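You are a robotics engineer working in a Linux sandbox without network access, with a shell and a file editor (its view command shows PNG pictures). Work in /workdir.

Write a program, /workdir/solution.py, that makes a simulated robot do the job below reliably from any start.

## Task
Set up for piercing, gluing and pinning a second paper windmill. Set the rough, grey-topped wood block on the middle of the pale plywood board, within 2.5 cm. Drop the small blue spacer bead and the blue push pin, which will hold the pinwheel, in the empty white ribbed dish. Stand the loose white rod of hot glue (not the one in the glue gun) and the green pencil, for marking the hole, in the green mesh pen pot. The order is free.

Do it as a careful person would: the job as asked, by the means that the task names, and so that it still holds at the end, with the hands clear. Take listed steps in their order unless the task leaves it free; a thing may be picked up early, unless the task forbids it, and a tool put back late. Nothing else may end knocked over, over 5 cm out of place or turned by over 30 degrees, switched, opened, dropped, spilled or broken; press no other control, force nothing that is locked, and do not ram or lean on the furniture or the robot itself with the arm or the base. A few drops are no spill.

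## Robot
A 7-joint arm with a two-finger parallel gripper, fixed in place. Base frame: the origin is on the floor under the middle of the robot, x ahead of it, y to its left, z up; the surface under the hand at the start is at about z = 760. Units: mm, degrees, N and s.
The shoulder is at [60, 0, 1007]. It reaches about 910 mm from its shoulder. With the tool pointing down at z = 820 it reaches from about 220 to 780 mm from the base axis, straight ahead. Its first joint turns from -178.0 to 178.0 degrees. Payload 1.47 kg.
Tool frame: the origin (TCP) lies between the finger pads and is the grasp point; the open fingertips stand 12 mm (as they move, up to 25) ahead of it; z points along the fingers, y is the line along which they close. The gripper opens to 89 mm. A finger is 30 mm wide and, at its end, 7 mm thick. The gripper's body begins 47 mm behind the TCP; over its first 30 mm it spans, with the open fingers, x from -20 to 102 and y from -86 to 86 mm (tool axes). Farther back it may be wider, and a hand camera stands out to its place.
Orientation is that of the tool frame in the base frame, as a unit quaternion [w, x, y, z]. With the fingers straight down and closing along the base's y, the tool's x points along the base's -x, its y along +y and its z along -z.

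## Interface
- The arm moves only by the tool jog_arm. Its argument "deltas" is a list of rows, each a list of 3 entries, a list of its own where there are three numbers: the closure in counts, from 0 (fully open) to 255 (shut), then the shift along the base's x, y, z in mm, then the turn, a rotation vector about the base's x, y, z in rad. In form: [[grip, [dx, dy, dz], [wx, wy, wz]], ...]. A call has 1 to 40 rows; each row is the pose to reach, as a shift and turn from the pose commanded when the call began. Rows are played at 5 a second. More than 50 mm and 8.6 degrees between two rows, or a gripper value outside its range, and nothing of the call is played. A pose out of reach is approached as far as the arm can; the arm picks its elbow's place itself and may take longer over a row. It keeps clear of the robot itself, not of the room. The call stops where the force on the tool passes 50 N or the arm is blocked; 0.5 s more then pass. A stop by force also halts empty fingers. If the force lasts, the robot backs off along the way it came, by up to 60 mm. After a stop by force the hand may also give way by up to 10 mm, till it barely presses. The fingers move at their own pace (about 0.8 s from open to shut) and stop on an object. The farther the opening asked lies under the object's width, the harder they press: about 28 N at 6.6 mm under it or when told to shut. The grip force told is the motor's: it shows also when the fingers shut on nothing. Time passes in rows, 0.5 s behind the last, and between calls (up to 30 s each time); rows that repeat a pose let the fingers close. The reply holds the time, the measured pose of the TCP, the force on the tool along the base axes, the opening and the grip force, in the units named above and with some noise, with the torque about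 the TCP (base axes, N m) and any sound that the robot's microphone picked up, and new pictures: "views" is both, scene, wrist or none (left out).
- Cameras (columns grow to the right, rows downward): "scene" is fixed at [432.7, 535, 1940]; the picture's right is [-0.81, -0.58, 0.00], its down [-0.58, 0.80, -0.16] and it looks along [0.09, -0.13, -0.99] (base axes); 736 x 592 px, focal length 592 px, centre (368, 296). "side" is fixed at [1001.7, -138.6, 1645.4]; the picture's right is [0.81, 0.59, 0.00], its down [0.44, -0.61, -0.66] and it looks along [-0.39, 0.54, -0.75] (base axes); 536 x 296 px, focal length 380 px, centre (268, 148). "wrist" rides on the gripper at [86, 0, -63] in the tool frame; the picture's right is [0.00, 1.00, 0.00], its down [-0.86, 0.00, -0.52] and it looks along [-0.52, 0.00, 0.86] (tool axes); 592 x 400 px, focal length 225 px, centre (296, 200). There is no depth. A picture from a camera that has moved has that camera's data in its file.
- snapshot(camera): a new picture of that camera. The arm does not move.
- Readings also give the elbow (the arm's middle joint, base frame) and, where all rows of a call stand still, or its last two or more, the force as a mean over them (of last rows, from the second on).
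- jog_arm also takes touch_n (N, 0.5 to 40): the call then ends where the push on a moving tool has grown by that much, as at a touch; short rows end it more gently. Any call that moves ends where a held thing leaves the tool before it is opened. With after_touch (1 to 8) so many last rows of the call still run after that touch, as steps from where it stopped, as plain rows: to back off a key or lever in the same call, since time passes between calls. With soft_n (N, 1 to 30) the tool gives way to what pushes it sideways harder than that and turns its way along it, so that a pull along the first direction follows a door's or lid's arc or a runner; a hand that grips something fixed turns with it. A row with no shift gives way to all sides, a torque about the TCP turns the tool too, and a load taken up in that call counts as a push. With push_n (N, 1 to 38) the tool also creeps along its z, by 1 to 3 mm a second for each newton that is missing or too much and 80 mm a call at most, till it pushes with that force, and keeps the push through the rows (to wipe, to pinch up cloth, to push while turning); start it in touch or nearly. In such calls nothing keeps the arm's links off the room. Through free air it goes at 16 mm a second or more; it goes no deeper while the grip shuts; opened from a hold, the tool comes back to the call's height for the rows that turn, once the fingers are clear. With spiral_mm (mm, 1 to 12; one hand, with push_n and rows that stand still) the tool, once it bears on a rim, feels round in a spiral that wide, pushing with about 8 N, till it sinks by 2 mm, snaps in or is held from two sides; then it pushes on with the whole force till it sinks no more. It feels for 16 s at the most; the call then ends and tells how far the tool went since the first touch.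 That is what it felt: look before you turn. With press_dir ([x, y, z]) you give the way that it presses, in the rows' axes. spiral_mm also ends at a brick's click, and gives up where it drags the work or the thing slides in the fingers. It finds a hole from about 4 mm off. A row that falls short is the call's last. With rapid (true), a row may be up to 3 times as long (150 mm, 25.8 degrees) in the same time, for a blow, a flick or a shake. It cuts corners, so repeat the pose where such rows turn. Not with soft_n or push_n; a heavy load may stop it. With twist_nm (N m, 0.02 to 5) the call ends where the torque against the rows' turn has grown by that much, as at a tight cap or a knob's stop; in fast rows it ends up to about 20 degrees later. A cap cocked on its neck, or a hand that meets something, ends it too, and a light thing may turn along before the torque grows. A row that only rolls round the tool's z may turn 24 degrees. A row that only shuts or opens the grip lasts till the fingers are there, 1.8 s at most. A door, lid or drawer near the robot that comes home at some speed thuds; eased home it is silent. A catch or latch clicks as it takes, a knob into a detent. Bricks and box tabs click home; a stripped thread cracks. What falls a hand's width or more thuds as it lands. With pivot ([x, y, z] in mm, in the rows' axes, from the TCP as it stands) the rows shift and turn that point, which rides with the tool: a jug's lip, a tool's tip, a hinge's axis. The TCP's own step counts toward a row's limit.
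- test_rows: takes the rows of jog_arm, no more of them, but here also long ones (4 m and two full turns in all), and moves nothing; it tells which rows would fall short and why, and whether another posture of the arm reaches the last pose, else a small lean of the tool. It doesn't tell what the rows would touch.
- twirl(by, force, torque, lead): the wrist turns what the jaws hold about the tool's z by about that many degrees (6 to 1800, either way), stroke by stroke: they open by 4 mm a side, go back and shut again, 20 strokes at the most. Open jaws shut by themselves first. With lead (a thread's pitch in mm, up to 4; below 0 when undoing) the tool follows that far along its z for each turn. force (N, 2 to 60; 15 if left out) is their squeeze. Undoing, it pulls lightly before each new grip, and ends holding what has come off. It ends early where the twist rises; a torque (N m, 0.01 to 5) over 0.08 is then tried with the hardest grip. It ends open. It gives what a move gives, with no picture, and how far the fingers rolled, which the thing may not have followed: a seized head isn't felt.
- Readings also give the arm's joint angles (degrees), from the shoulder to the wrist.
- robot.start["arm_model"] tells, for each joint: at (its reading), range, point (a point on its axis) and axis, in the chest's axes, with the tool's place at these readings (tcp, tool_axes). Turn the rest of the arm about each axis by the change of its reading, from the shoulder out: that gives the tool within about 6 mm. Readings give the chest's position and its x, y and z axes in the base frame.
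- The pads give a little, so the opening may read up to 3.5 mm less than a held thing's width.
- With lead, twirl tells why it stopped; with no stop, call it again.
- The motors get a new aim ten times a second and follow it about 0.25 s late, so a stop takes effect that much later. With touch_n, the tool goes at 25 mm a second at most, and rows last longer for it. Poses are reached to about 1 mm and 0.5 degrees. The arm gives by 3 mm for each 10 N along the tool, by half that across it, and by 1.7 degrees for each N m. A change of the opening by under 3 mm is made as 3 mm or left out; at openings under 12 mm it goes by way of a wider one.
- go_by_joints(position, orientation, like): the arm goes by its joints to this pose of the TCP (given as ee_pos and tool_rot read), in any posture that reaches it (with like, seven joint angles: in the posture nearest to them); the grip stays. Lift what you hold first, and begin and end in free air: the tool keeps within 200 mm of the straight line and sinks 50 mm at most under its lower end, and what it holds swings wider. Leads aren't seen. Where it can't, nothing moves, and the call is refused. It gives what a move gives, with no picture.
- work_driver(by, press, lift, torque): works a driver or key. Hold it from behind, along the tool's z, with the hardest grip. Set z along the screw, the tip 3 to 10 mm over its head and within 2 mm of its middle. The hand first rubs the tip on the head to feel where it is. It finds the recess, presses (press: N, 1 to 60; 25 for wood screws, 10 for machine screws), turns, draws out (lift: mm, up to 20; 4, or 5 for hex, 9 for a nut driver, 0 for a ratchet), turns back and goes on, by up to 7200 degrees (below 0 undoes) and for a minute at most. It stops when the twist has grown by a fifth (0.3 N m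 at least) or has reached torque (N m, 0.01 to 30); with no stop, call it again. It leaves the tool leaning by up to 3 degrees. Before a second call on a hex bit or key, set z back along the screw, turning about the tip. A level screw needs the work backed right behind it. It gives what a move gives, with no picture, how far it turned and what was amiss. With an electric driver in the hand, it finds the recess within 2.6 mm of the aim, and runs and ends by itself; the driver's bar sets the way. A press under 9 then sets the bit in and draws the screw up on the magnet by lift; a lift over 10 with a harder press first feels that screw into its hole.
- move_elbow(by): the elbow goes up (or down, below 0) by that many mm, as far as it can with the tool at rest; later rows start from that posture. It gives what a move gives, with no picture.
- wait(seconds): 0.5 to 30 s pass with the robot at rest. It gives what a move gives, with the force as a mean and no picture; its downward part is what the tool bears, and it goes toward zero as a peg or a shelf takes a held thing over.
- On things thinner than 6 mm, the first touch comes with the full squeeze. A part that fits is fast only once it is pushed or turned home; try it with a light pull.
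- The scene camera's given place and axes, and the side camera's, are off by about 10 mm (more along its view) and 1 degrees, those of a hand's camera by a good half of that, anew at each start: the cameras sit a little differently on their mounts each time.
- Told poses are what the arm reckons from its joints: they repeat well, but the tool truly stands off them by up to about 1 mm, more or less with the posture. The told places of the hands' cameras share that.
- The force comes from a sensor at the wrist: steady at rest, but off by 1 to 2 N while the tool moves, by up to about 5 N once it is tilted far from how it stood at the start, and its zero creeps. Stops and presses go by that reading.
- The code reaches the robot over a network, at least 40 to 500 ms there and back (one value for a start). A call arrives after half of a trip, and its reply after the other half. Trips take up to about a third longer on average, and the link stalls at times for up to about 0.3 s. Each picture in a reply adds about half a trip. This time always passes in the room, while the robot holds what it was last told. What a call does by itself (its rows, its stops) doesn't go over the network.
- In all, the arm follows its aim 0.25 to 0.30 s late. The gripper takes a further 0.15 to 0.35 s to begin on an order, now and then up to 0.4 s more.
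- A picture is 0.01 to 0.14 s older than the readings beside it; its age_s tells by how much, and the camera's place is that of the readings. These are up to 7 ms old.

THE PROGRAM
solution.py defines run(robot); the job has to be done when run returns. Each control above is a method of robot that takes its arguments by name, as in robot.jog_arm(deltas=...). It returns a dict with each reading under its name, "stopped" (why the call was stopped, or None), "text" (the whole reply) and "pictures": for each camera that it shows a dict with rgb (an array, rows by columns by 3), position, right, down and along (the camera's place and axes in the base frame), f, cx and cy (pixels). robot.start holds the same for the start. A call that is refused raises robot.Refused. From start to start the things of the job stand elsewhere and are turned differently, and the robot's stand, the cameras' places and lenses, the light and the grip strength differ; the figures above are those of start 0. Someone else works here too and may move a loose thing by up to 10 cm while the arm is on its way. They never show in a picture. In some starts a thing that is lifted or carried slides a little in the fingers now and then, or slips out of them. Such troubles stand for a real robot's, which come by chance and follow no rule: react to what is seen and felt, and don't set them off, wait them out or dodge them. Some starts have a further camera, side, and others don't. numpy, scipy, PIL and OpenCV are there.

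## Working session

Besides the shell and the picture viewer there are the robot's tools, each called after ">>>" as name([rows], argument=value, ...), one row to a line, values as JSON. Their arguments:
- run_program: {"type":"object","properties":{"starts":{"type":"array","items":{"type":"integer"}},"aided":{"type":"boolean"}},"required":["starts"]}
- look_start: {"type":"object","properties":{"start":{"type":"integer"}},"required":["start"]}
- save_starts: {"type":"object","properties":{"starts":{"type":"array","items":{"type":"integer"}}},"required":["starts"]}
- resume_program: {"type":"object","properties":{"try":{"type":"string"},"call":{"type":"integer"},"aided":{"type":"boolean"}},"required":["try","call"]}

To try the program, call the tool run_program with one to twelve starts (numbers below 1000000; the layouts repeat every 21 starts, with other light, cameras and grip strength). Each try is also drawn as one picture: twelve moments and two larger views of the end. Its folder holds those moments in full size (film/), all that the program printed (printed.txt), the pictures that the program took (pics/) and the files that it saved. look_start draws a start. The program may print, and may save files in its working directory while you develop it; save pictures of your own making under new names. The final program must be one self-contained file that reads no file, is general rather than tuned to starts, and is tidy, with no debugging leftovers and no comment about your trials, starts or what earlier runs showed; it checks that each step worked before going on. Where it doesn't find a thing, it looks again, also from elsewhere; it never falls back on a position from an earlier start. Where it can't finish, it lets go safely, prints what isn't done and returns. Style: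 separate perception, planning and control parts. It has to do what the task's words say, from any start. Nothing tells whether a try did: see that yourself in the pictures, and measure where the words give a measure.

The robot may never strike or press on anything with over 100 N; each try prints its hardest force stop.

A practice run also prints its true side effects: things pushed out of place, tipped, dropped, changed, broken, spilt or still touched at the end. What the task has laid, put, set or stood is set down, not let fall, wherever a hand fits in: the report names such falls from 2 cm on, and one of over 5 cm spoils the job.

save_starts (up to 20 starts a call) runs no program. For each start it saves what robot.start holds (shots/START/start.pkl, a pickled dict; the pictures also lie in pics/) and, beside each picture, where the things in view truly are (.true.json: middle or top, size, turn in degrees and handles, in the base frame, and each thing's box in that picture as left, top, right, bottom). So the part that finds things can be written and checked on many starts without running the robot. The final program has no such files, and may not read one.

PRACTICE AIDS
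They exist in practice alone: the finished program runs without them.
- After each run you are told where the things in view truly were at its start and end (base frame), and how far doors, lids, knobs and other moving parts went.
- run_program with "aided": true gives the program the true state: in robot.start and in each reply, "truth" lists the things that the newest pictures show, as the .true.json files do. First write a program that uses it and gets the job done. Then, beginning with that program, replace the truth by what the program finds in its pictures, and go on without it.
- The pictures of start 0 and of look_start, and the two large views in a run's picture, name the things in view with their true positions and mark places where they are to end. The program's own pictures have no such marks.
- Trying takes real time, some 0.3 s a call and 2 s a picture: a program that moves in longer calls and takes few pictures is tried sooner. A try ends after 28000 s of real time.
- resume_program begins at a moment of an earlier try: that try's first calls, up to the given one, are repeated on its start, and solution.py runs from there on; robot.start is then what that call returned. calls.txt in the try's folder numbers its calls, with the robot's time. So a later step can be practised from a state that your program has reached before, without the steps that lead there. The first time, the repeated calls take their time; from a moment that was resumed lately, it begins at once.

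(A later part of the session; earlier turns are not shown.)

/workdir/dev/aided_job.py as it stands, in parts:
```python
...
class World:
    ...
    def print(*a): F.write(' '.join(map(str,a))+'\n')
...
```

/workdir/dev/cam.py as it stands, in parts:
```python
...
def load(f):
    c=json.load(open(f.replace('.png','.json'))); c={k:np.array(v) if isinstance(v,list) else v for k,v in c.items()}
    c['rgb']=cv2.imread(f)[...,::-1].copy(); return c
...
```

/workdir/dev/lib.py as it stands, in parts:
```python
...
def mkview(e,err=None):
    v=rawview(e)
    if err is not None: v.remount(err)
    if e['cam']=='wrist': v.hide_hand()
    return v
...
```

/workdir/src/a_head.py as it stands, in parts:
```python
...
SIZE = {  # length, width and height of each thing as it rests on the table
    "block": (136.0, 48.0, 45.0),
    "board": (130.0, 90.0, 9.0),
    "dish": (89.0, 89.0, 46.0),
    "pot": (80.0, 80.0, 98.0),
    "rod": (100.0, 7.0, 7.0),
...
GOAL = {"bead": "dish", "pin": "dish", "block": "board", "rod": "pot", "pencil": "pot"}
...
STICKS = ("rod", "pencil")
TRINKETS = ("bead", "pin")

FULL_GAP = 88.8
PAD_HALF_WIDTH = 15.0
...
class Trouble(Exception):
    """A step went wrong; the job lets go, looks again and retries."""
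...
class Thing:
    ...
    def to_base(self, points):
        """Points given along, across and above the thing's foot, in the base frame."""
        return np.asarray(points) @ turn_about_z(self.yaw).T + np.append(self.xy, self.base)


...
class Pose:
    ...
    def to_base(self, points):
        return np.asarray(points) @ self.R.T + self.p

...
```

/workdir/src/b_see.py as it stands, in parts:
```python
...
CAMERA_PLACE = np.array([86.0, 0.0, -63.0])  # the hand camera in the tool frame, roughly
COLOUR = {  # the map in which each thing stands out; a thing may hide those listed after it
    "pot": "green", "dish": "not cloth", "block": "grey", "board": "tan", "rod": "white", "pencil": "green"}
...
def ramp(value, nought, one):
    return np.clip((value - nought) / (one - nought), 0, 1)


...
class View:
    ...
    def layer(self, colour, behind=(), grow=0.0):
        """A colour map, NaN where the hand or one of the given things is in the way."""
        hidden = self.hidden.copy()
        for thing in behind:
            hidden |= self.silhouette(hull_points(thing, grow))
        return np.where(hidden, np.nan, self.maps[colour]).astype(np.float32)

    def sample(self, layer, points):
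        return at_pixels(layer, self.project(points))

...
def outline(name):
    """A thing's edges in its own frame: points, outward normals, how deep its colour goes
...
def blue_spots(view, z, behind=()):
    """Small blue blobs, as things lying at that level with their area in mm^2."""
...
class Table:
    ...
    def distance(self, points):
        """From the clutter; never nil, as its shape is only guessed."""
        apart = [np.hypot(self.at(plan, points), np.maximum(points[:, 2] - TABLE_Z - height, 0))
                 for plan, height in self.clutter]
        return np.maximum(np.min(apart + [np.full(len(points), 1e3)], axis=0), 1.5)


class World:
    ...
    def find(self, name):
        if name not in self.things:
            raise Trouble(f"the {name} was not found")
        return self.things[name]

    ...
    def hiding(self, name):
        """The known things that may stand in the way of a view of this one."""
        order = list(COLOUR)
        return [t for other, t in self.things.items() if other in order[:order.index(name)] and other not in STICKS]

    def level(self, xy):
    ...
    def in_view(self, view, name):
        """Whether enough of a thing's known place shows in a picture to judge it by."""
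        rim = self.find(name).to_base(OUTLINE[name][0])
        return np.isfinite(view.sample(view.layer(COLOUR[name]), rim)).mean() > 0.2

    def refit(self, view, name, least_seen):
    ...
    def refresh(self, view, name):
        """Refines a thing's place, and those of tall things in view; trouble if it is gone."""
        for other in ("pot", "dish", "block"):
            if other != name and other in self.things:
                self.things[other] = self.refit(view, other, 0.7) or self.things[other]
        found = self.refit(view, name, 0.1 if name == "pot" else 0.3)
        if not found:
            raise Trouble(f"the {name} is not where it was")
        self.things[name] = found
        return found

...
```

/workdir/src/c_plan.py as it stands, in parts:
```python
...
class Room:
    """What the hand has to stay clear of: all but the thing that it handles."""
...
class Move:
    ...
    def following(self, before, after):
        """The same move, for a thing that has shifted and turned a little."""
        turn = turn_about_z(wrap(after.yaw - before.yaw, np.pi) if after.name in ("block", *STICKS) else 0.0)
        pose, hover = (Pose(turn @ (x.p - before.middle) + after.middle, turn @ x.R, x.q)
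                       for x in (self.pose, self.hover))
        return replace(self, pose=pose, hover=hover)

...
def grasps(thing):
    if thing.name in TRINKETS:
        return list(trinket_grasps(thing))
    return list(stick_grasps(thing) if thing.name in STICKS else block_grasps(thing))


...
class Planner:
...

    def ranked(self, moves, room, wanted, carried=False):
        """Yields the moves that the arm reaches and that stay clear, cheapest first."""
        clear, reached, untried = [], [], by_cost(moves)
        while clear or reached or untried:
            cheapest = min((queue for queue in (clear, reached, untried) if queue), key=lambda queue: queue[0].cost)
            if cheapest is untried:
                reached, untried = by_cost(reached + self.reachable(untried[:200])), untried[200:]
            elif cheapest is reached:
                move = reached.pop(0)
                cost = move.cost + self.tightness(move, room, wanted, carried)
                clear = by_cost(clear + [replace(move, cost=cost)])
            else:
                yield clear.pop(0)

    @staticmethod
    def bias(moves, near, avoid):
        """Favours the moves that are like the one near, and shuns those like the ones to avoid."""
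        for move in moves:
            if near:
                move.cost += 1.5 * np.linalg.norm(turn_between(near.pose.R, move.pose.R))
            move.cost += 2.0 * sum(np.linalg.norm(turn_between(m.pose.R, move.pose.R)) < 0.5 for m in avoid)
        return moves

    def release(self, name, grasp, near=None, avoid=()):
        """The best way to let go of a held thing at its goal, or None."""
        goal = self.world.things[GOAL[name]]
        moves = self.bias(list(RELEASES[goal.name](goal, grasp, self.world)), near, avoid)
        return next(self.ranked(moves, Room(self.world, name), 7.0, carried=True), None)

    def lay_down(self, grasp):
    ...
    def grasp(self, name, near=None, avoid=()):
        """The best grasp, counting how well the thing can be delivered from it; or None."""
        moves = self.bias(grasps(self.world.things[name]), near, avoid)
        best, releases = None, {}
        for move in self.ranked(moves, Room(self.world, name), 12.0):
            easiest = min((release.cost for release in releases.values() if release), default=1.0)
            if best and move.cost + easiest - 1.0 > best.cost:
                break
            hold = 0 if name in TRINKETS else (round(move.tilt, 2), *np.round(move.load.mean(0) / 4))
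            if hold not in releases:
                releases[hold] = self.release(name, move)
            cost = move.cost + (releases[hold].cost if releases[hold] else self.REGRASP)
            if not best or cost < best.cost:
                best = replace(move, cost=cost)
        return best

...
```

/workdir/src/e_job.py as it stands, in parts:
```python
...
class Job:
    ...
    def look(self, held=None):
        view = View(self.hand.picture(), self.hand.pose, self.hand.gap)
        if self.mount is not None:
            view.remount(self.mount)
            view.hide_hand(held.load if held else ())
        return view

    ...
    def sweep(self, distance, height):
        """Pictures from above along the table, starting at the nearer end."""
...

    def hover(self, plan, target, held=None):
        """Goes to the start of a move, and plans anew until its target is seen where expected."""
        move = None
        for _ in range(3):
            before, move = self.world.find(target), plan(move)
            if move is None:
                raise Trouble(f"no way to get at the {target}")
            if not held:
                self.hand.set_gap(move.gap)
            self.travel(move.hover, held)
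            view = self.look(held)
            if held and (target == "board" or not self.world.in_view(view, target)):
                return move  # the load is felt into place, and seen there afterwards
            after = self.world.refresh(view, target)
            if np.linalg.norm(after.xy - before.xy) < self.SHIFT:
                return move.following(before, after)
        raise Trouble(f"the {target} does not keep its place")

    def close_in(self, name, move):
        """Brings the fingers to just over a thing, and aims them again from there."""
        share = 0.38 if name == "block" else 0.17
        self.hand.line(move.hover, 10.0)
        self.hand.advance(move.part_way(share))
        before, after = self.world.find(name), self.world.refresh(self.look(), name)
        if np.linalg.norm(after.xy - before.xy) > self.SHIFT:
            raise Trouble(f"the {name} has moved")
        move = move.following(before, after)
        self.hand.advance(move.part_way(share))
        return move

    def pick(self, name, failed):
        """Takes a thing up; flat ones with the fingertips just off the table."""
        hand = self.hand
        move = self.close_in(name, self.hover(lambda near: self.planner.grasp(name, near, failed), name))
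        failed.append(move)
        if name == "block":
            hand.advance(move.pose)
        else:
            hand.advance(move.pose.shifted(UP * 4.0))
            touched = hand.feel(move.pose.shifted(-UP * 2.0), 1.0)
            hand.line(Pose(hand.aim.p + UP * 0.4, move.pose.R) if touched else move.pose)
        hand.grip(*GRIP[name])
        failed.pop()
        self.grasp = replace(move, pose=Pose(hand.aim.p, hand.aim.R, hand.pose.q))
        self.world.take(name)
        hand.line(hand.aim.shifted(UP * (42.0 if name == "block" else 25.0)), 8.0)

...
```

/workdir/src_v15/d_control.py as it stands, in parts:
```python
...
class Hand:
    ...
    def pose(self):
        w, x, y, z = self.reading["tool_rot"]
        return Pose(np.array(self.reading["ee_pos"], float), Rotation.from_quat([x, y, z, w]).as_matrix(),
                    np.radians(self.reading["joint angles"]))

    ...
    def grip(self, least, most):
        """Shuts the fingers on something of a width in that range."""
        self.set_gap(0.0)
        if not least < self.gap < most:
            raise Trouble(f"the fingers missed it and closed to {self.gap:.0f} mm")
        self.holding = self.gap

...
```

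>>> run_program(starts=[72,73,74,75,76,77,78,79], aided=true)

```text
start 72: the program ran to its end; ended at 854 s after 498 calls; force stops 0; side effects: none; picture: runs/023_start72/film.png
truly, at the start (base frame, mm): rough wood block middle [359.0, 436.0, 782.0], turned -45.0 degrees; plywood base board middle [437.0, 656.0, 764.0], turned -106.0 degrees; spacer bead middle [365.0, 353.0, 763.0], turned -138.0 degrees; paint dish middle [619.0, 465.0, 783.0], turned -130.0 degrees; hot glue refill middle [488.0, 531.0, 763.0], turned -45.0 degrees; pen pot middle [684.0, 335.0, 809.0], turned 136.0 degrees; wooden windmill stand middle [983.0, 743.0, 782.0], turned -45.0 degrees; pencil middle [566.0, 219.0, 764.0], turned -40.0 degrees
truly, at the end (base frame, mm): rough wood block middle [438.0, 660.0, 791.0], turned -121.0 degrees; plywood base board middle [437.0, 656.0, 764.0], turned -106.0 degrees; spacer bead middle [365.0, 353.0, 763.0], turned -138.0 degrees; paint dish middle [619.0, 465.0, 783.0], turned -130.0 degrees; push pin middle [636.0, 473.0, 773.0], turned -59.0 degrees; hot glue refill middle [680.0, 349.0, 812.0], turned -178.0 degrees; pen pot middle [684.0, 335.0, 809.0], turned 136.0 degrees; wooden windmill stand middle [983.0, 743.0, 782.0], turned -45.0 degrees; pencil middle [693.0, 348.0, 836.0], turned 60.0 degrees; bamboo stick middle [781.0, 449.0, 762.0], turned 48.0 degrees; bamboo stick middle [812.0, 433.0, 762.0], turned 42.0 degrees; bradawl middle [862.0, 301.0, 769.0], turned 133.0 degrees; glue gun switch middle [1028.0, 223.0, 862.0], slid to 0.0 (shut 0.0, open 8.0); hot glue gun middle [1004.0, 220.0, 810.0], turned -173.0 degrees; glue gun trigger middle [1010.0, 221.0, 799.0], slid to -0.0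 (shut 0.0, open 12.0)
truly, parts that move: chequered pinwheel hub turns from 0 (shut) to 360 (open) degrees: 0 at the start, 0 to 0 on the way, 0 at the end; glue gun switch slides from 0 (shut) to 8 (open) mm: 0 at the start, 0 to 0 on the way, 0 at the end; glue gun trigger slides from 0 (shut) to 12 (open) mm: -0 at the start, -0 to -0 on the way, -0 at the end
bead: the bead is not where it was
bead: the bead is not where it was
bead: the bead is not where it was
bead: the bead is not where it was
bead: the bead is not where it was
bead: the bead is not where it was
bead: the bead is not where it was
bead: the bead is not where it was
block: (fault) tipped
block: its grey side is not up, so it is rolled over
block: its grey side is not up, so it is rolled over
block: its grey side is not up, so it is rolled over
pencil: it slipped out of the fingers
Not done: the bead was not seen at its place (dish).

start 73: the program ran to its end; ended at 422 s after 219 calls; force stops 0; side effects: none; picture: runs/023_start73/film.png
truly, at the start (base frame, mm): rough wood block middle [171.0, 741.0, 782.0], turned -45.0 degrees; plywood base board middle [452.0, 620.0, 764.0], turned 57.0 degrees; spacer bead middle [318.0, 600.0, 763.0], turned 76.0 degrees; paint dish middle [602.0, 363.0, 783.0], turned 118.0 degrees; hot glue refill middle [452.0, 495.0, 763.0], turned -45.0 degrees; pen pot middle [743.0, 38.0, 809.0], turned 51.0 degrees; wooden windmill stand middle [947.0, 707.0, 782.0], turned -45.0 degrees; pencil middle [549.0, 118.0, 764.0], turned -69.0 degrees
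truly, at the end (base frame, mm): rough wood block middle [452.0, 623.0, 791.0], turned -123.0 degrees; plywood base board middle [453.0, 620.0, 764.0], turned 57.0 degrees; spacer bead middle [604.0, 372.0, 771.0], turned 87.0 degrees; paint dish middle [602.0, 363.0, 783.0], turned 118.0 degrees; hot glue refill middle [745.0, 49.0, 810.0], turned 161.0 degrees; pen pot middle [743.0, 38.0, 809.0], turned 51.0 degrees; wooden windmill stand middle [947.0, 707.0, 782.0], turned -45.0 degrees; pencil middle [757.0, 29.0, 836.0], turned -15.0 degrees; bradawl middle [827.0, 266.0, 769.0], turned 133.0 degrees; hot glue gun middle [968.0, 185.0, 810.0], turned -173.0 degrees; glue gun trigger middle [975.0, 186.0, 799.0], slid to -0.0 (shut 0.0, open 12.0); bamboo stick middle [776.0, 398.0, 762.0], turned 42.0 degrees; bamboo stick middle [746.0, 414.0, 762.0], turned 48.0 degrees
truly, parts that move: chequered pinwheel hub turns from 0 (shut) to 360 (open) degrees: 0 at the start, 0 to 0 on the way, 0 at the end; glue gun switch slides from 0 (shut) to 8 (open) mm: 0 at the start, 0 to 0 on the way, 0 at the end; glue gun trigger slides from 0 (shut) to 12 (open) mm: -0 at the start, -0 to -0 on the way, -0 at the end
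block: it slipped out of the fingers
Done: block on the board, bead and pin in the dish, rod and pencil in the pot.

start 74: the program ran to its end; ended at 296 s after 186 calls; force stops 0; side effects: none; picture: runs/023_start74/film.png
truly, at the start (base frame, mm): rough wood block middle [118.0, 671.0, 782.0], turned -45.0 degrees; plywood base board middle [377.0, 612.0, 764.0], turned -101.0 degrees; paint dish middle [592.0, 277.0, 783.0], turned -38.0 degrees; hot glue refill middle [488.0, 531.0, 763.0], turned -45.0 degrees; pen pot middle [658.0, 113.0, 809.0], turned 17.0 degrees; wooden windmill stand middle [983.0, 743.0, 782.0], turned -45.0 degrees; pencil middle [623.0, 586.0, 764.0], turned -131.0 degrees
truly, at the end (base frame, mm): rough wood block middle [374.0, 610.0, 791.0], turned -101.0 degrees; plywood base board middle [377.0, 612.0, 764.0], turned -101.0 degrees; spacer bead middle [597.0, 284.0, 771.0], turned -68.0 degrees; paint dish middle [592.0, 277.0, 783.0], turned -38.0 degrees; push pin middle [592.0, 279.0, 774.0], turned -52.0 degrees; hot glue refill middle [662.0, 101.0, 811.0], turned 1.0 degrees; pen pot middle [658.0, 113.0, 809.0], turned 17.0 degrees; wooden windmill stand middle [983.0, 743.0, 782.0], turned -45.0 degrees; pencil middle [674.0, 108.0, 836.0], turned -22.0 degrees; bradawl middle [862.0, 301.0, 769.0], turned 133.0 degrees; bamboo stick middle [781.0, 449.0, 762.0], turned 48.0 degrees; bamboo stick middle [812.0, 433.0, 762.0], turned 42.0 degrees; hot glue gun middle [1004.0, 220.0, 810.0], turned -173.0 degrees
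truly, parts that move: glue gun trigger slides from 0 (shut) to 12 (open) mm: -0 at the start, -0 to -0 on the way, -0 at the end; chequered pinwheel hub turns from 0 (shut) to 360 (open) degrees: 0 at the start, 0 to 0 on the way, 0 at the end
block: it slipped out of the fingers
Done: block on the board, bead and pin in the dish, rod and pencil in the pot.

start 75: the program ran to its end; ended at 648 s after 327 calls; force stops 0; side effects: none; picture: runs/023_start75/film.png
truly, at the start (base frame, mm): rough wood block middle [288.0, 548.0, 782.0], turned -45.0 degrees; plywood base board middle [212.0, 414.0, 764.0], turned -67.0 degrees; spacer bead middle [344.0, 313.0, 763.0], turned -106.0 degrees; paint dish middle [561.0, 428.0, 783.0], turned 27.0 degrees; push pin middle [395.0, 296.0, 764.0], turned -45.0 degrees; hot glue refill middle [417.0, 460.0, 763.0], turned -45.0 degrees; pen pot middle [644.0, 35.0, 809.0], turned 54.0 degrees; wooden windmill stand middle [905.0, 700.0, 782.0], turned 45.0 degrees; pencil middle [550.0, 242.0, 764.0], turned -54.0 degrees
truly, at the end (base frame, mm): rough wood block middle [212.0, 415.0, 791.0], turned -67.0 degrees; plywood base board middle [212.0, 415.0, 764.0], turned -67.0 degrees; spacer bead middle [566.0, 435.0, 771.0], turned -129.0 degrees; paint dish middle [561.0, 428.0, 783.0], turned 27.0 degrees; push pin middle [559.0, 426.0, 773.0], turned -55.0 degrees; hot glue refill middle [643.0, 23.0, 810.0], turned -15.0 degrees; pen pot middle [644.0, 35.0, 809.0], turned 54.0 degrees; wooden windmill stand middle [905.0, 700.0, 782.0], turned 45.0 degrees; pencil middle [662.0, 37.0, 836.0], turned -16.0 degrees; bradawl middle [791.0, 230.0, 769.0], turned 133.0 degrees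; hot glue gun middle [933.0, 150.0, 810.0], turned -173.0 degrees; glue gun trigger middle [940.0, 150.0, 799.0], slid to -0.0 (shut 0.0, open 12.0); bamboo stick middle [741.0, 362.0, 762.0], turned 42.0 degrees; bamboo stick middle [710.0, 379.0, 762.0], turned 48.0 degrees
truly, parts that move: chequered pinwheel hub turns from 0 (shut) to 360 (open) degrees: 0 at the start, 0 to 0 on the way, 0 at the end; glue gun trigger slides from 0 (shut) to 12 (open) mm: -0 at the start, -0 to -0 on the way, -0 at the end; glue gun switch slides from 0 (shut) to 8 (open) mm: 0 at the start, 0 to 0 on the way, 0 at the end
block: (fault) tipped
block: its grey side is not up, so it is rolled over
block: its grey side is not up, so it is rolled over
block: its grey side is not up, so it is rolled over
Done: block on the board, bead and pin in the dish, rod and pencil in the pot.

start 76: the program ran to its end; ended at 488 s after 293 calls; force stops 0; side effects: none; picture: runs/023_start76/film.png
truly, at the start (base frame, mm): rough wood block middle [288.0, 435.0, 782.0], turned -45.0 degrees; plywood base board middle [366.0, 610.0, 764.0], turned -126.0 degrees; spacer bead middle [360.0, 228.0, 763.0], turned -5.0 degrees; paint dish middle [436.0, 194.0, 783.0], turned 41.0 degrees; hot glue refill middle [417.0, 460.0, 763.0], turned -45.0 degrees; pen pot middle [548.0, 81.0, 809.0], turned -53.0 degrees; wooden windmill stand middle [943.0, 723.0, 782.0], turned -145.0 degrees; pencil middle [602.0, 132.0, 764.0], turned 130.0 degrees
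truly, at the end (base frame, mm): rough wood block middle [363.0, 604.0, 791.0], turned -126.0 degrees; plywood base board middle [366.0, 610.0, 764.0], turned -126.0 degrees; spacer bead middle [489.0, 179.0, 771.0], turned 17.0 degrees; paint dish middle [483.0, 173.0, 783.0], turned 41.0 degrees; push pin middle [483.0, 174.0, 774.0], turned -55.0 degrees; hot glue refill middle [537.0, 77.0, 811.0], turned -77.0 degrees; pen pot middle [548.0, 81.0, 809.0], turned -53.0 degrees; wooden windmill stand middle [943.0, 723.0, 782.0], turned -145.0 degrees; pencil middle [534.0, 87.0, 834.0], turned -23.0 degrees; bradawl middle [791.0, 230.0, 769.0], turned 133.0 degrees; bamboo stick middle [711.0, 378.0, 762.0], turned 48.0 degrees; bamboo stick middle [741.0, 362.0, 762.0], turned 42.0 degrees
truly, parts that move: chequered pinwheel hub turns from 0 (shut) to 360 (open) degrees: 0 at the start, 0 to 0 on the way, 0 at the end; glue gun trigger slides from 0 (shut) to 12 (open) mm: -0 at the start, -0 to -0 on the way, -0 at the end
bead: the dish is not where it was
block: (fault) tipped
block: its grey side is not up, so it is rolled over
Done: block on the board, bead and pin in the dish, rod and pencil in the pot.

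start 77: the program ran to its end; ended at 560 s after 329 calls; force stops 0; side effects: none; picture: runs/023_start77/film.png
truly, at the start (base frame, mm): rough wood block middle [154.0, 614.0, 782.0], turned -45.0 degrees; plywood base board middle [219.0, 386.0, 764.0], turned 138.0 degrees; spacer bead middle [310.0, 446.0, 763.0], turned -47.0 degrees; paint dish middle [501.0, 243.0, 783.0], turned 120.0 degrees; push pin middle [395.0, 296.0, 764.0], turned -45.0 degrees; hot glue refill middle [417.0, 460.0, 763.0], turned -45.0 degrees; pen pot middle [586.0, 80.0, 809.0], turned -51.0 degrees; wooden windmill stand middle [912.0, 672.0, 782.0], turned -45.0 degrees; pencil middle [532.0, 393.0, 764.0], turned -31.0 degrees
truly, at the end (base frame, mm): rough wood block middle [217.0, 391.0, 791.0], turned -42.0 degrees; plywood base board middle [219.0, 386.0, 764.0], turned 138.0 degrees; spacer bead middle [505.0, 252.0, 771.0], turned -49.0 degrees; paint dish middle [501.0, 243.0, 783.0], turned 120.0 degrees; push pin middle [498.0, 248.0, 774.0], turned -95.0 degrees; hot glue refill middle [579.0, 89.0, 810.0], turned -139.0 degrees; pen pot middle [586.0, 80.0, 809.0], turned -51.0 degrees; wooden windmill stand middle [912.0, 672.0, 782.0], turned -45.0 degrees; pencil middle [599.0, 89.0, 835.0], turned -121.0 degrees; bradawl middle [791.0, 230.0, 769.0], turned 133.0 degrees; bamboo stick middle [710.0, 379.0, 762.0], turned 48.0 degrees; bamboo stick middle [741.0, 362.0, 762.0], turned 42.0 degrees; hot glue gun middle [933.0, 150.0, 810.0], turned -173.0 degrees; glue gun trigger middle [940.0, 150.0, 799.0], slid to -0.0 (shut 0.0, open 12.0)
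truly, parts that move: chequered pinwheel hub turns from 0 (shut) to 360 (open) degrees: 0 at the start, 0 to 0 on the way, 0 at the end; glue gun trigger slides from 0 (shut) to 12 (open) mm: -0 at the start, -0 to -0 on the way, -0 at the end; glue gun switch slides from 0 (shut) to 8 (open) mm: 0 at the start, 0 to 0 on the way, 0 at the end
block: (fault) tipped
block: its grey side is not up, so it is rolled over
block: its grey side is not up, so it is rolled over
block: its grey side is not up, so it is rolled over
Done: block on the board, bead and pin in the dish, rod and pencil in the pot.

start 78: the program ran to its end; ended at 440 s after 288 calls; force stops 0; side effects: none; picture: runs/023_start78/film.png
truly, at the start (base frame, mm): rough wood block middle [53.0, 573.0, 782.0], turned -45.0 degrees; plywood base board middle [286.0, 341.0, 764.0], turned 102.0 degrees; spacer bead middle [388.0, 267.0, 763.0], turned -37.0 degrees; paint dish middle [614.0, 351.0, 783.0], turned 117.0 degrees; hot glue refill middle [452.0, 424.0, 763.0], turned -45.0 degrees; pen pot middle [645.0, 61.0, 809.0], turned 85.0 degrees; wooden windmill stand middle [947.0, 637.0, 782.0], turned -45.0 degrees; pencil middle [509.0, 297.0, 764.0], turned 114.0 degrees
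truly, at the end (base frame, mm): rough wood block middle [281.0, 347.0, 791.0], turned -78.0 degrees; plywood base board middle [286.0, 341.0, 764.0], turned 102.0 degrees; spacer bead middle [623.0, 355.0, 771.0], turned -35.0 degrees; paint dish middle [614.0, 351.0, 783.0], turned 117.0 degrees; push pin middle [605.0, 356.0, 772.0], turned 149.0 degrees; hot glue refill middle [640.0, 72.0, 811.0], turned -159.0 degrees; pen pot middle [645.0, 61.0, 809.0], turned 85.0 degrees; wooden windmill stand middle [947.0, 637.0, 782.0], turned -45.0 degrees; pencil middle [655.0, 74.0, 836.0], turned 67.0 degrees; bradawl middle [827.0, 195.0, 769.0], turned 133.0 degrees; bamboo stick middle [746.0, 343.0, 762.0], turned 48.0 degrees; bamboo stick middle [776.0, 327.0, 762.0], turned 42.0 degrees; hot glue gun middle [968.0, 114.0, 810.0], turned -173.0 degrees
truly, parts that move: chequered pinwheel hub turns from 0 (shut) to 360 (open) degrees: 0 at the start, 0 to 0 on the way, 0 at the end; glue gun switch slides from 0 (shut) to 8 (open) mm: 0 at the start, 0 to 0 on the way, 0 at the end
block: (fault) tipped
block: the block is not where it was
block: its grey side is not up, so it is rolled over
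Done: block on the board, bead and pin in the dish, rod and pencil in the pot.

start 79: the program ran to its end; ended at 611 s after 356 calls; force stops 0; side effects: none; picture: runs/023_start79/film.png
truly, at the start (base frame, mm): rough wood block middle [52.0, 649.0, 782.0], turned -45.0 degrees; plywood base board middle [291.0, 615.0, 764.0], turned -179.0 degrees; paint dish middle [693.0, 180.0, 783.0], turned -68.0 degrees; hot glue refill middle [452.0, 495.0, 763.0], turned -45.0 degrees; pen pot middle [761.0, 47.0, 809.0], turned -127.0 degrees; wooden windmill stand middle [937.0, 717.0, 782.0], turned -60.0 degrees; pencil middle [363.0, 349.0, 764.0], turned -114.0 degrees
truly, at the end (base frame, mm): rough wood block middle [289.0, 614.0, 791.0], turned 1.0 degrees; plywood base board middle [291.0, 615.0, 764.0], turned -179.0 degrees; spacer bead middle [695.0, 189.0, 771.0], turned 53.0 degrees; paint dish middle [693.0, 180.0, 783.0], turned -68.0 degrees; push pin middle [699.0, 176.0, 772.0], turned -24.0 degrees; hot glue refill middle [761.0, 60.0, 811.0], turned 159.0 degrees; pen pot middle [761.0, 47.0, 809.0], turned -127.0 degrees; wooden windmill stand middle [937.0, 717.0, 782.0], turned -60.0 degrees; pencil middle [777.0, 52.0, 836.0], turned 41.0 degrees; hot glue gun middle [968.0, 185.0, 810.0], turned -173.0 degrees; bradawl middle [827.0, 266.0, 769.0], turned 133.0 degrees; glue gun trigger middle [975.0, 186.0, 799.0], slid to -0.0 (shut 0.0, open 12.0); bamboo stick middle [776.0, 398.0, 762.0], turned 42.0 degrees; bamboo stick middle [746.0, 414.0, 762.0], turned 48.0 degrees
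truly, parts that move: chequered pinwheel hub turns from 0 (shut) to 360 (open) degrees: 0 at the start, 0 to 0 on the way, 0 at the end; glue gun switch slides from 0 (shut) to 8 (open) mm: 0 at the start, 0 to 0 on the way, 0 at the end; glue gun trigger slides from 0 (shut) to 12 (open) mm: -0 at the start, -0 to -0 on the way, -0 at the end
block: (fault) tipped
block: the block has moved
block: its grey side is not up, so it is rolled over
block: its grey side is not up, so it is rolled over
block: its grey side is not up, so it is rolled over
Done: block on the board, bead and pin in the dish, rod and pencil in the pot.
```

```bash
cd /workdir; head -30 runs/023_start72/dbg.txt | cut -c1-220; echo; grep -n -B6 -A8 "slipped" runs/023_start73/dbg.txt runs/023_start74/dbg.txt | cut -d/ -f3- | cut -c1-200; cat dev/showlog.py
```

```text
  16.4 survey#3 3 pot:0.63/1.0/1 dish:0.98/1.0/4 block:0.80/1.0/1 board:1.00/1.0/6 rod:1.00/1.0/5 pencil:0.80/1.0/7 bead:0.27/1.0/3 pin:0.23/1.0 5s
  16.4 GRASP bead [365.9, 356.2, 784.8] az 42 tilt 0 gap 30.0 cost 1.1 0.6s
  28.0   refresh#4 bead:0.31/1.0/1
  28.0   hover bead [365.9, 353.3, 784.8] az 42 tilt 0 gap 30.0 cost 1.1
  34.1 PRINT bead: the bead is not where it was
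  50.2 survey#8 3 pot:0.63/1.0/1 dish:0.99/1.0/3 block:0.81/1.0/0 board:1.00/1.0/6 rod:1.00/1.0/4 pencil:0.80/1.0/7 bead:0.26/1.0/3 pin:0.24/1.0/3 5s
  50.2 GRASP bead [365.5, 355.7, 784.8] az 54 tilt 0 gap 30.0 cost 1.1 0.5s
  60.9   refresh#9 bead:0.30/1.0/1
  60.9   hover bead [365.5, 353.4, 784.8] az 54 tilt 0 gap 30.0 cost 1.1
  66.3 PRINT bead: the bead is not where it was
  83.1 survey#13 3 pot:0.63/1.0/1 dish:0.98/1.0/4 block:0.81/1.0/0 board:1.00/1.0/5 rod:1.00/1.0/3 pencil:0.81/1.0/7 bead:0.27/1.0/3 pin:0.23/1.0/4 5s
  83.1 GRASP bead [365.7, 355.5, 784.8] az 54 tilt 0 gap 30.0 cost 1.2 0.5s
  94.1   refresh#14 bead:0.30/1.0/0
  94.1   hover bead [365.4, 353.2, 784.8] az 54 tilt 0 gap 30.0 cost 1.2
 100.1 PRINT bead: the bead is not where it was
 115.3 survey#18 3 pot:0.64/1.0/1 dish:0.98/1.0/3 block:0.81/1.0/1 board:1.00/1.0/6 rod:1.00/1.0/4 pencil:0.80/1.0/7 bead:0.27/1.0/3 pin:0.25/1.0/3 5s
 115.3 GRASP bead [365.8, 355.7, 784.8] az 53 tilt 0 gap 30.0 cost 1.1 0.5s
 127.0   refresh#19 bead:0.30/1.0/1
 127.0   hover bead [365.5, 353.4, 784.8] az 53 tilt 0 gap 30.0 cost 1.1
 133.1 PRINT bead: the bead is not where it was
 149.6 survey#23 3 pot:0.64/1.0/1 dish:0.99/1.0/3 block:0.81/1.0/0 board:1.00/1.0/6 rod:1.00/1.0/4 pencil:0.82/1.0/7 bead:0.27/1.0/3 pin:0.26/1.0/3 5s
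 149.6 GRASP bead [365.2, 355.8, 784.8] az 48 tilt 0 gap 30.0 cost 1.0 0.6s
 161.2   refresh#24 bead:0.31/1.0/1
 161.2   hover bead [365.5, 353.5, 784.8] az 48 tilt 0 gap 30.0 cost 1.0
 167.3 PRINT bead: the bead is not where it was
 182.6 survey#28 3 pot:0.63/1.0/1 dish:0.98/1.0/4 block:0.82/1.0/1 board:1.00/1.0/6 rod:1.00/1.0/4 pencil:0.80/1.0/7 bead:0.28/1.0/3 pin:0.25/1.0/3 5s
 182.6 GRASP bead [365.3, 355.8, 784.8] az 47 tilt 0 gap 30.0 cost 1.0 0.6s
 194.4   refresh#29 bead:0.30/1.0/0
 194.4   hover bead [365.3, 352.8, 784.8] az 47 tilt 0 gap 30.0 cost 1.0
 200.4 PRINT bead: the bead is not where it was

dbg.txt-34- 173.6 survey#18 4 pot:0.68/1.0/4 dish:0.97/1.0/5 block:0.90/1.0/3 board:0.99/1.0/4 rod:1.00/1.0/4 pencil:0.78/1.0/6 7s
dbg.txt-35- 173.6 GRASP block [169.3, 612.5, 814.4] az 134 tilt 10 gap 76.0 cost 1.4 0.5s
dbg.txt-36- 191.9   refresh#19 block:0.84/1.0/2
dbg.txt-37- 191.9   hover block [167.4, 609.7, 814.4] az 134 tilt 10 gap 76.0 cost 1.4
dbg.txt-38- 198.3   refresh#20 block:0.90/1.0/2
dbg.txt-39- 207.7   STOP stopped in row 6: the held thing left the tool; the commanded pose is  [168.1, 610.3, 856.5]
dbg.txt:40: 209.1 PRINT block: it slipped out of the fingers
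dbg.txt-41- 220.3   MOVED block [169.0, 610.0, 782.0] [165.0, 610.0, 782.0] tilt 0
dbg.txt-42- 228.3 survey#24 4 pot:0.67/1.0/4 dish:0.97/1.0/5 block:0.89/1.0/3 board:0.99/1.0/4 rod:1.00/1.0/3 pencil:0.79/1.0/6 7s
dbg.txt-43- 228.3 GRASP block [165.2, 612.0, 802.4] az 133 tilt 10 gap 76.0 cost 1.4 0.5s
dbg.txt-44- 245.9   refresh#25 block:0.98/1.0/2
dbg.txt-45- 245.9   hover block [163.6, 608.8, 802.4] az 133 tilt 10 gap 76.0 cost 1.4
dbg.txt-46- 252.5   refresh#26 block:0.96/1.0/2
dbg.txt-47- 261.8   picked gap 48.1 z 802.4
dbg.txt-48- 265.7   inhand block [-0.8, -0.4, 0.1] tilt 0 gap 48.1
--
dbg.txt-27- 105.0   refresh#12 block:0.99/1.0/2
dbg.txt-28- 105.0   hover block [116.4, 671.3, 802.5] az 135 tilt 0 gap 76.0 cost 0.3
dbg.txt-29- 110.4   refresh#13 block:0.92/1.0/2
dbg.txt-30- 117.9   picked gap 48.0 z 802.5
dbg.txt-31- 117.9 FAULT block tip -1
dbg.txt-32- 121.1   STOP the held thing left the tool; the commanded pose is now the measured o [166.1, 622.2, 838.4]
dbg.txt:33: 122.2 PRINT block: it slipped out of the fingers
dbg.txt-34- 132.0   MOVED block [118.0, 671.0, 782.0] [168.0, 621.0, 782.0] tilt 0
dbg.txt-35- 138.2 survey#16 3 pot:0.62/1.0/3 dish:0.98/1.0/1 block:0.85/1.0/2 board:1.00/1.0/3 rod:0.99/1.0/1 pencil:0.72/1.0/2 5s
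dbg.txt-36- 138.2 GRASP block [169.0, 619.3, 802.5] az 133 tilt 0 gap 76.0 cost 0.3 0.2s
dbg.txt-37- 152.1   refresh#17 block:0.99/1.0/1
dbg.txt-38- 152.1   hover block [166.7, 620.5, 802.5] az 133 tilt 0 gap 76.0 cost 0.3
dbg.txt-39- 157.5   refresh#18 block:0.91/1.0/1
dbg.txt-40- 164.1   picked gap 48.0 z 802.5
dbg.txt-41- 165.8   inhand block [-0.5, 1.2, -0.7] tilt 0 gap 48.0
import pickle,sys,re,cv2,numpy as np
sys.path.insert(0,'dev'); from mont import mont
L=pickle.load(open(sys.argv[1]+'/log.pkl','rb')); ims=[]
for k,e in enumerate(L):
    if re.search(sys.argv[2],f"#{k} {e['tag']} {e['cam']}"):
        i=e['pic']['rgb'][...,::-1].copy(); cv2.putText(i,f"{k} {e['tag']}",(3,18),0,0.7,(0,255,255),2); ims.append(i)
cv2.imwrite('view/a.png',mont(ims,int(sys.argv[3]),float(sys.argv[4])))
```

```bash
cd /workdir; python3 dev/showlog.py runs/023_start72 '^#(4|5) ' 2 1.3; cat > dev/case12.py <<'P'
import sys; sys.path.insert(0,'dev')
from lib import *
L=pickle.load(open('runs/023_start72/log.pkl','rb'))
for k in (4,5):
    e=L[k]; v=mkview(e,e['mount']); print(e['reading']['finger_gap'],e['reading']['ee_pos'],e['mount'],blue_spots(v,760.))
    blue=v.maps['blue']; lab,n=ndimage.label(blue>0.06)
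    for l,(r,c) in ndimage.value_indices(lab,ignore_value=0).items():
        if len(r)>30: print(l,len(r),r.mean(),c.mean(),blue[r,c].max(),v.hidden[r,c].mean())
im=e['pic']['rgb'][...,::-1].copy(); a=im.copy(); a[blue>0.06]=(255,255,0); a[v.hidden]=a[v.hidden]//2+[0,100,0]
cv2.imwrite('view/b.png',cv2.resize(np.hstack([im[120:330,190:400],a[120:330,190:400]]),None,fx=3,fy=3))
P
python3 dev/case12.py
```

```text
30.1 [366.3, 355.7, 880.3] [-4.55191976e+00 -1.92045600e+00  3.41162941e-01 -4.53456521e-04
 -7.60245934e-03  5.50864347e-03] [Thing(name='bead', xy=array([462.28029586, 362.76259785]), yaw=np.float64(0.8114272027827713), base=760.0, score=0.33987122774124146, seen=1.0, slender=np.float64(2.0322943223870045), area=np.float64(114.61065824749018), tint=nan, roll=0), Thing(name='bead', xy=array([365.89092882, 353.29335093]), yaw=np.float64(-2.508170763290975), base=760.0, score=0.31056830286979675, seen=1.0, slender=np.float64(1.1132417790695324), area=np.float64(143.2215625394563), tint=nan, roll=0)]
1 260 82.76153846153846 386.6461538461538 0.33987123 0.0
2 163 182.14723926380367 303.49693251533745 0.3105683 0.0
30.1 [365.8, 353.1, 800.9] [-4.55191976e+00 -1.92045600e+00  3.41162941e-01 -4.53456521e-04
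 -7.60245934e-03  5.50864347e-03] [Thing(name='bead', xy=array([462.13125327, 362.38619806]), yaw=np.float64(0.7909548544495182), base=760.0, score=0.3585996925830841, seen=1.0, slender=np.float64(1.8685281479427125), area=np.float64(111.55098394177148), tint=nan, roll=0)]
1 782 92.2621483375959 452.5703324808184 0.3585997 0.0
```

View /workdir/view/b.png

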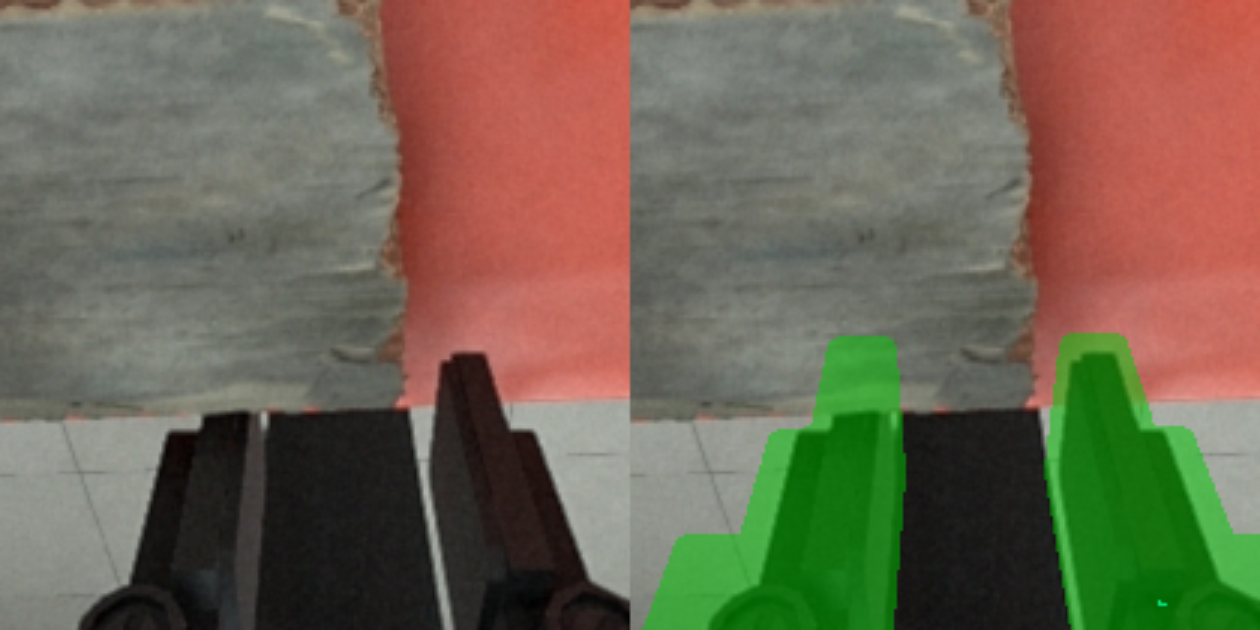

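```bash
cd /workdir; grep -n "^OUTLINE" -A2 src/b_see.py; cat runs/01[2-9]_*/dbg.txt runs/023*/dbg.txt | grep "refresh#" | sed -E 's/.*refresh#[0-9]+ (\w+):[0-9.]+\/([0-9.]+).*/\1 \2/' | sort | uniq -c | awk '$3<0.75'; grep -h "not where it was" runs/01[0-9]_*/dbg.txt | sed 's/.*PRINT//' | sort | uniq -c; grep -B7 -A4 -h "not where it was\|has moved" runs/023_start7[89]/dbg.txt | cut -c1-170
```

```text
191:OUTLINE = {name: outline(name) for name in COLOUR}
192-
193-
      2 board 0.4
      8 board 0.5
      4 board 0.6
     74 board 0.7
     65 dish 0.7
      1 pencil 0.5
      2 pot 0.3
      1 pot 0.4
     23 pot 0.5
     36 pot 0.6
     24 pot 0.7
      3  bead: the dish is not where it was
      6  block: the block is not where it was
      2  block: the board is not where it was
      7  pencil: the pencil is not where it was
      2  pencil: the pot is not where it was
      1  pin: the dish is not where it was
      1  rod: the pot is not where it was
 177.2 PRINT block: (fault) tipped
 184.3   MOVED block [44.0, 573.0, 782.0] [43.0, 586.0, 784.0] tilt 90
 189.2 survey#27 4 pot:0.63/1.0/8 dish:0.92/1.0/8 block:0.87/1.0/5 board:1.00/1.0/8 rod:0.99/1.0/7 pencil:0.66/1.0/14 8s
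 189.2 GRASP block [38.1, 584.4, 814.5] az 133 tilt 0 gap 76.0 cost 0.3 0.3s
 205.4   refresh#28 block:0.73/1.0/3
 205.4   hover block [39.6, 586.8, 814.5] az 133 tilt 0 gap 76.0 cost 0.3
 210.0   MOVED block [43.0, 586.0, 784.0] [80.0, 632.0, 784.0] tilt 90
 210.0 PRINT block: the block is not where it was
 223.7 survey#33 4 pot:0.63/1.0/8 dish:0.97/1.0/8 block:0.83/1.0/10 board:1.00/1.0/7 rod:0.99/1.0/6 pencil:0.66/1.0/14 8s
 223.7 GRASP block [75.6, 641.3, 814.5] az 133 tilt 0 gap 76.0 cost 0.3 0.3s
 240.1   refresh#34 block:0.61/1.0/2
 240.1 GRASP block [78.0, 631.3, 814.5] az 132 tilt 0 gap 76.0 cost 0.3 0.3s
--
 205.2 PRINT block: (fault) tipped
 215.2   MOVED block [102.0, 601.0, 782.0] [115.0, 613.0, 784.0] tilt 90
 221.8 survey#24 4 pot:0.67/1.0/1 dish:0.99/1.0/2 block:0.82/1.0/5 board:1.00/1.0/1 rod:1.00/1.0/1 pencil:0.87/1.0/7 8s
 221.8 GRASP block [113.0, 608.6, 814.5] az 105 tilt 0 gap 76.0 cost 0.4 0.3s
 239.8   refresh#25 block:0.68/1.0/2
 239.8   hover block [116.0, 611.3, 814.5] az 108 tilt 0 gap 76.0 cost 0.4
 244.7   refresh#26 block:0.45/1.0/5
 244.7 PRINT block: the block has moved
 259.8 survey#30 4 pot:0.67/1.0/1 dish:0.99/1.0/2 block:0.83/1.0/5 board:1.00/1.0/1 rod:1.00/1.0/1 pencil:0.87/1.0/7 8s
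 259.8 GRASP block [113.0, 608.6, 814.5] az 105 tilt 0 gap 76.0 cost 0.4 0.3s
 276.6   refresh#31 block:0.61/1.0/2
 276.6   hover block [116.5, 611.4, 814.5] az 108 tilt 0 gap 76.0 cost 0.4
```

```bash
cd /workdir; python3 - <<'P'
def sub(f,a,b):
    s=open(f).read(); assert s.count(a)==1,(f,a,s.count(a))
    open(f,'w').write(s.replace(a,b))
sub('src/b_see.py','OUTLINE = {name: outline(name) for name in COLOUR}','OUTLINE = {name: outline(name) for name in SIZE}')
sub('src/a_head.py','''TRINKETS = ("bead", "pin")
''','''TRINKETS = ("bead", "pin")
TALL = ("pot", "dish", "block")
''')
sub('src/b_see.py','''        order = list(COLOUR)
        return [t for other, t in self.things.items() if other in order[:order.index(name)] and other not in STICKS]
''','''        before = TALL if name in TRINKETS else list(COLOUR)[:list(COLOUR).index(name)]
        return [thing for other, thing in self.things.items() if other in before and other not in STICKS]
''')
sub('src/b_see.py','''        return np.isfinite(view.sample(view.layer(COLOUR[name]), rim)).mean() > 0.2
''','''        shown = np.isfinite(view.sample(view.layer("bright", self.hiding(name), 2.0), rim)).mean()
        return shown > (0.2 if name == "pot" else 0.35)
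''')
sub('src/b_see.py','''        for other in ("pot", "dish", "block"):''','''        for other in TALL:''')
sub('src/c_plan.py','''    def ranked(self, moves''','''    @staticmethod
    def blindness(move, room):
        """The cost of something standing between the hand's camera and the place to grip."""
        spot = move.pose.to_base(min(move.load, key=np.linalg.norm))
        sights = [np.linspace(spot, pose.to_base(CAMERA_PLACE), 30)[4:] for pose in move.sweep()[1::2]]
        return 3.0 * ramp(room.distance(np.vstack(sights)).min(), 9.0, 4.0)

    def ranked(self, moves''')
sub('src/c_plan.py','''        best, releases = None, {}
        for move in self.ranked(moves, Room(self.world, name), 12.0):''','''        room, best, releases = Room(self.world, name), None, {}
        for move in self.ranked(moves, room, 12.0):''')
sub('src/c_plan.py','''            cost = move.cost + (releases[hold].cost''','''            cost = move.cost + self.blindness(move, room) + (releases[hold].cost''')
sub('src/e_job.py','''    def hover(self, plan, target, held=None):''','''    def aimed(self, move, target, held=None):
        """The move as corrected by a new look at its target; None if that has shifted too far."""
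        before, view = self.world.find(target), self.look(held)
        if target == "board" or not self.world.in_view(view, target):
            return move  # the hand feels its way, and the result is looked at afterwards
        after = self.world.refresh(view, target)
        return move.following(before, after) if np.linalg.norm(after.xy - before.xy) < self.SHIFT else None

    def hover(self, plan, target, held=None):''')
sub('src/e_job.py','''            before, move = self.world.find(target), plan(move)
''','''            move = plan(move)
''')
sub('src/e_job.py','''            view = self.look(held)
            if held and (target == "board" or not self.world.in_view(view, target)):
                return move  # the load is felt into place, and seen there afterwards
            after = self.world.refresh(view, target)
            if np.linalg.norm(after.xy - before.xy) < self.SHIFT:
                return move.following(before, after)
''','''            aimed = self.aimed(move, target, held)
            if aimed:
                return aimed
''')
sub('src/e_job.py','''        before, after = self.world.find(name), self.world.refresh(self.look(), name)
        if np.linalg.norm(after.xy - before.xy) > self.SHIFT:
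            raise Trouble(f"the {name} has moved")
        move = move.following(before, after)
''','''        move = self.aimed(move, name)
        if move is None:
            raise Trouble(f"the {name} has moved")
''')
sub('src/e_job.py','''        move = self.close_in(name, self.hover(lambda near: self.planner.grasp(name, near, failed), name))
        failed.append(move)
''','''        failed.append(self.hover(lambda near: self.planner.grasp(name, near, failed), name))
        move = self.close_in(name, failed[-1])
''')
sub('src/c_plan.py','''        goal = self.world.things[GOAL[name]]
''','''        goal = self.world.find(GOAL[name])
''')
sub('src/c_plan.py','''grasps(self.world.things[name])''','''grasps(self.world.find(name))''')
P
awk 'length>120{print FILENAME": "FNR}' src/*.py; cat dev/perturb.py
```

```text
# how often the planner finds no way, for true layouts with one thing moved by up to 10 cm
from lib import *
from multiprocessing import Pool
class Flat:
    def distance(s,p): return np.full(len(p),999.)
def layout(s):
    T={}
    for k in (s,s+21):
        if k<40:
            for e in shot(k).values(): T.update(truths(e))
    return T
def job(a):
    s,seed=a; rng=np.random.default_rng(seed); st=shot(s)['wrist']['reading']; arm=Arm(st); T=layout(s); out=[]
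    b=0 if s==8 else np.pi/4; edge=min(t.xy@heading(b)[:2] for t in T.values())-10
    w=World(arm.shoulder,Flat()); pl=Planner(arm,w)
    for n in GOAL:
        if n not in T: continue
        for k in range(200):
            w.things=dict(T); m=n if rng.random()<0.7 else GOAL[n]
            t=replace(T[m],xy=T[m].xy+heading(rng.uniform(0,7))[:2]*rng.uniform(40,100),yaw=T[m].yaw+rng.uniform(-.4,.4))
            L,W,_=SIZE[m]; P=hull_points(t) if m in HOLLOW else t.to_base(box_points((-L/2,L/2),(-W/2,W/2),(0,1),5))
            if t.xy@heading(b)[:2]>edge and all(thing_distance(o,P).min()>10 for q,o in T.items() if q!=m): break
        w.things[m]=t
        if n in STICKS: 
            w.things['block']=replace(T['board'],name='block',base=769.)
            for q in TRINKETS: w.things.pop(q,None)
        g=pl.grasp(n)
        raw=next(pl.ranked(grasps(w.things[n]),Room(w,n),12.),None) if g is None else None
        out.append((s,seed,n,m,None if g is None else round(float(g.cost),1),round(np.linalg.norm(w.things[n].xy-[60,0])),round(np.linalg.norm(w.things[GOAL[n]].xy-[60,0])),raw and round(float(raw.cost),1),round(np.degrees(wrap(w.things[n].yaw-arm.bearing(w.things[n].xy),np.pi)))))
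    return out
if __name__=='__main__':
    R=sum(Pool(2).map(job,[(s,s+100*k) for s in range(21) for k in range(int(sys.argv[1]))],1),[])
    for n in GOAL:
        r=[x for x in R if x[2]==n]; c=[x[4] for x in r if x[4] is not None]
        print(n,len(r),np.percentile(c,[50,90,100]),'none:',[x for x in r if x[4] is None],'high:',[x for x in r if x[4] and x[4]>12])
```

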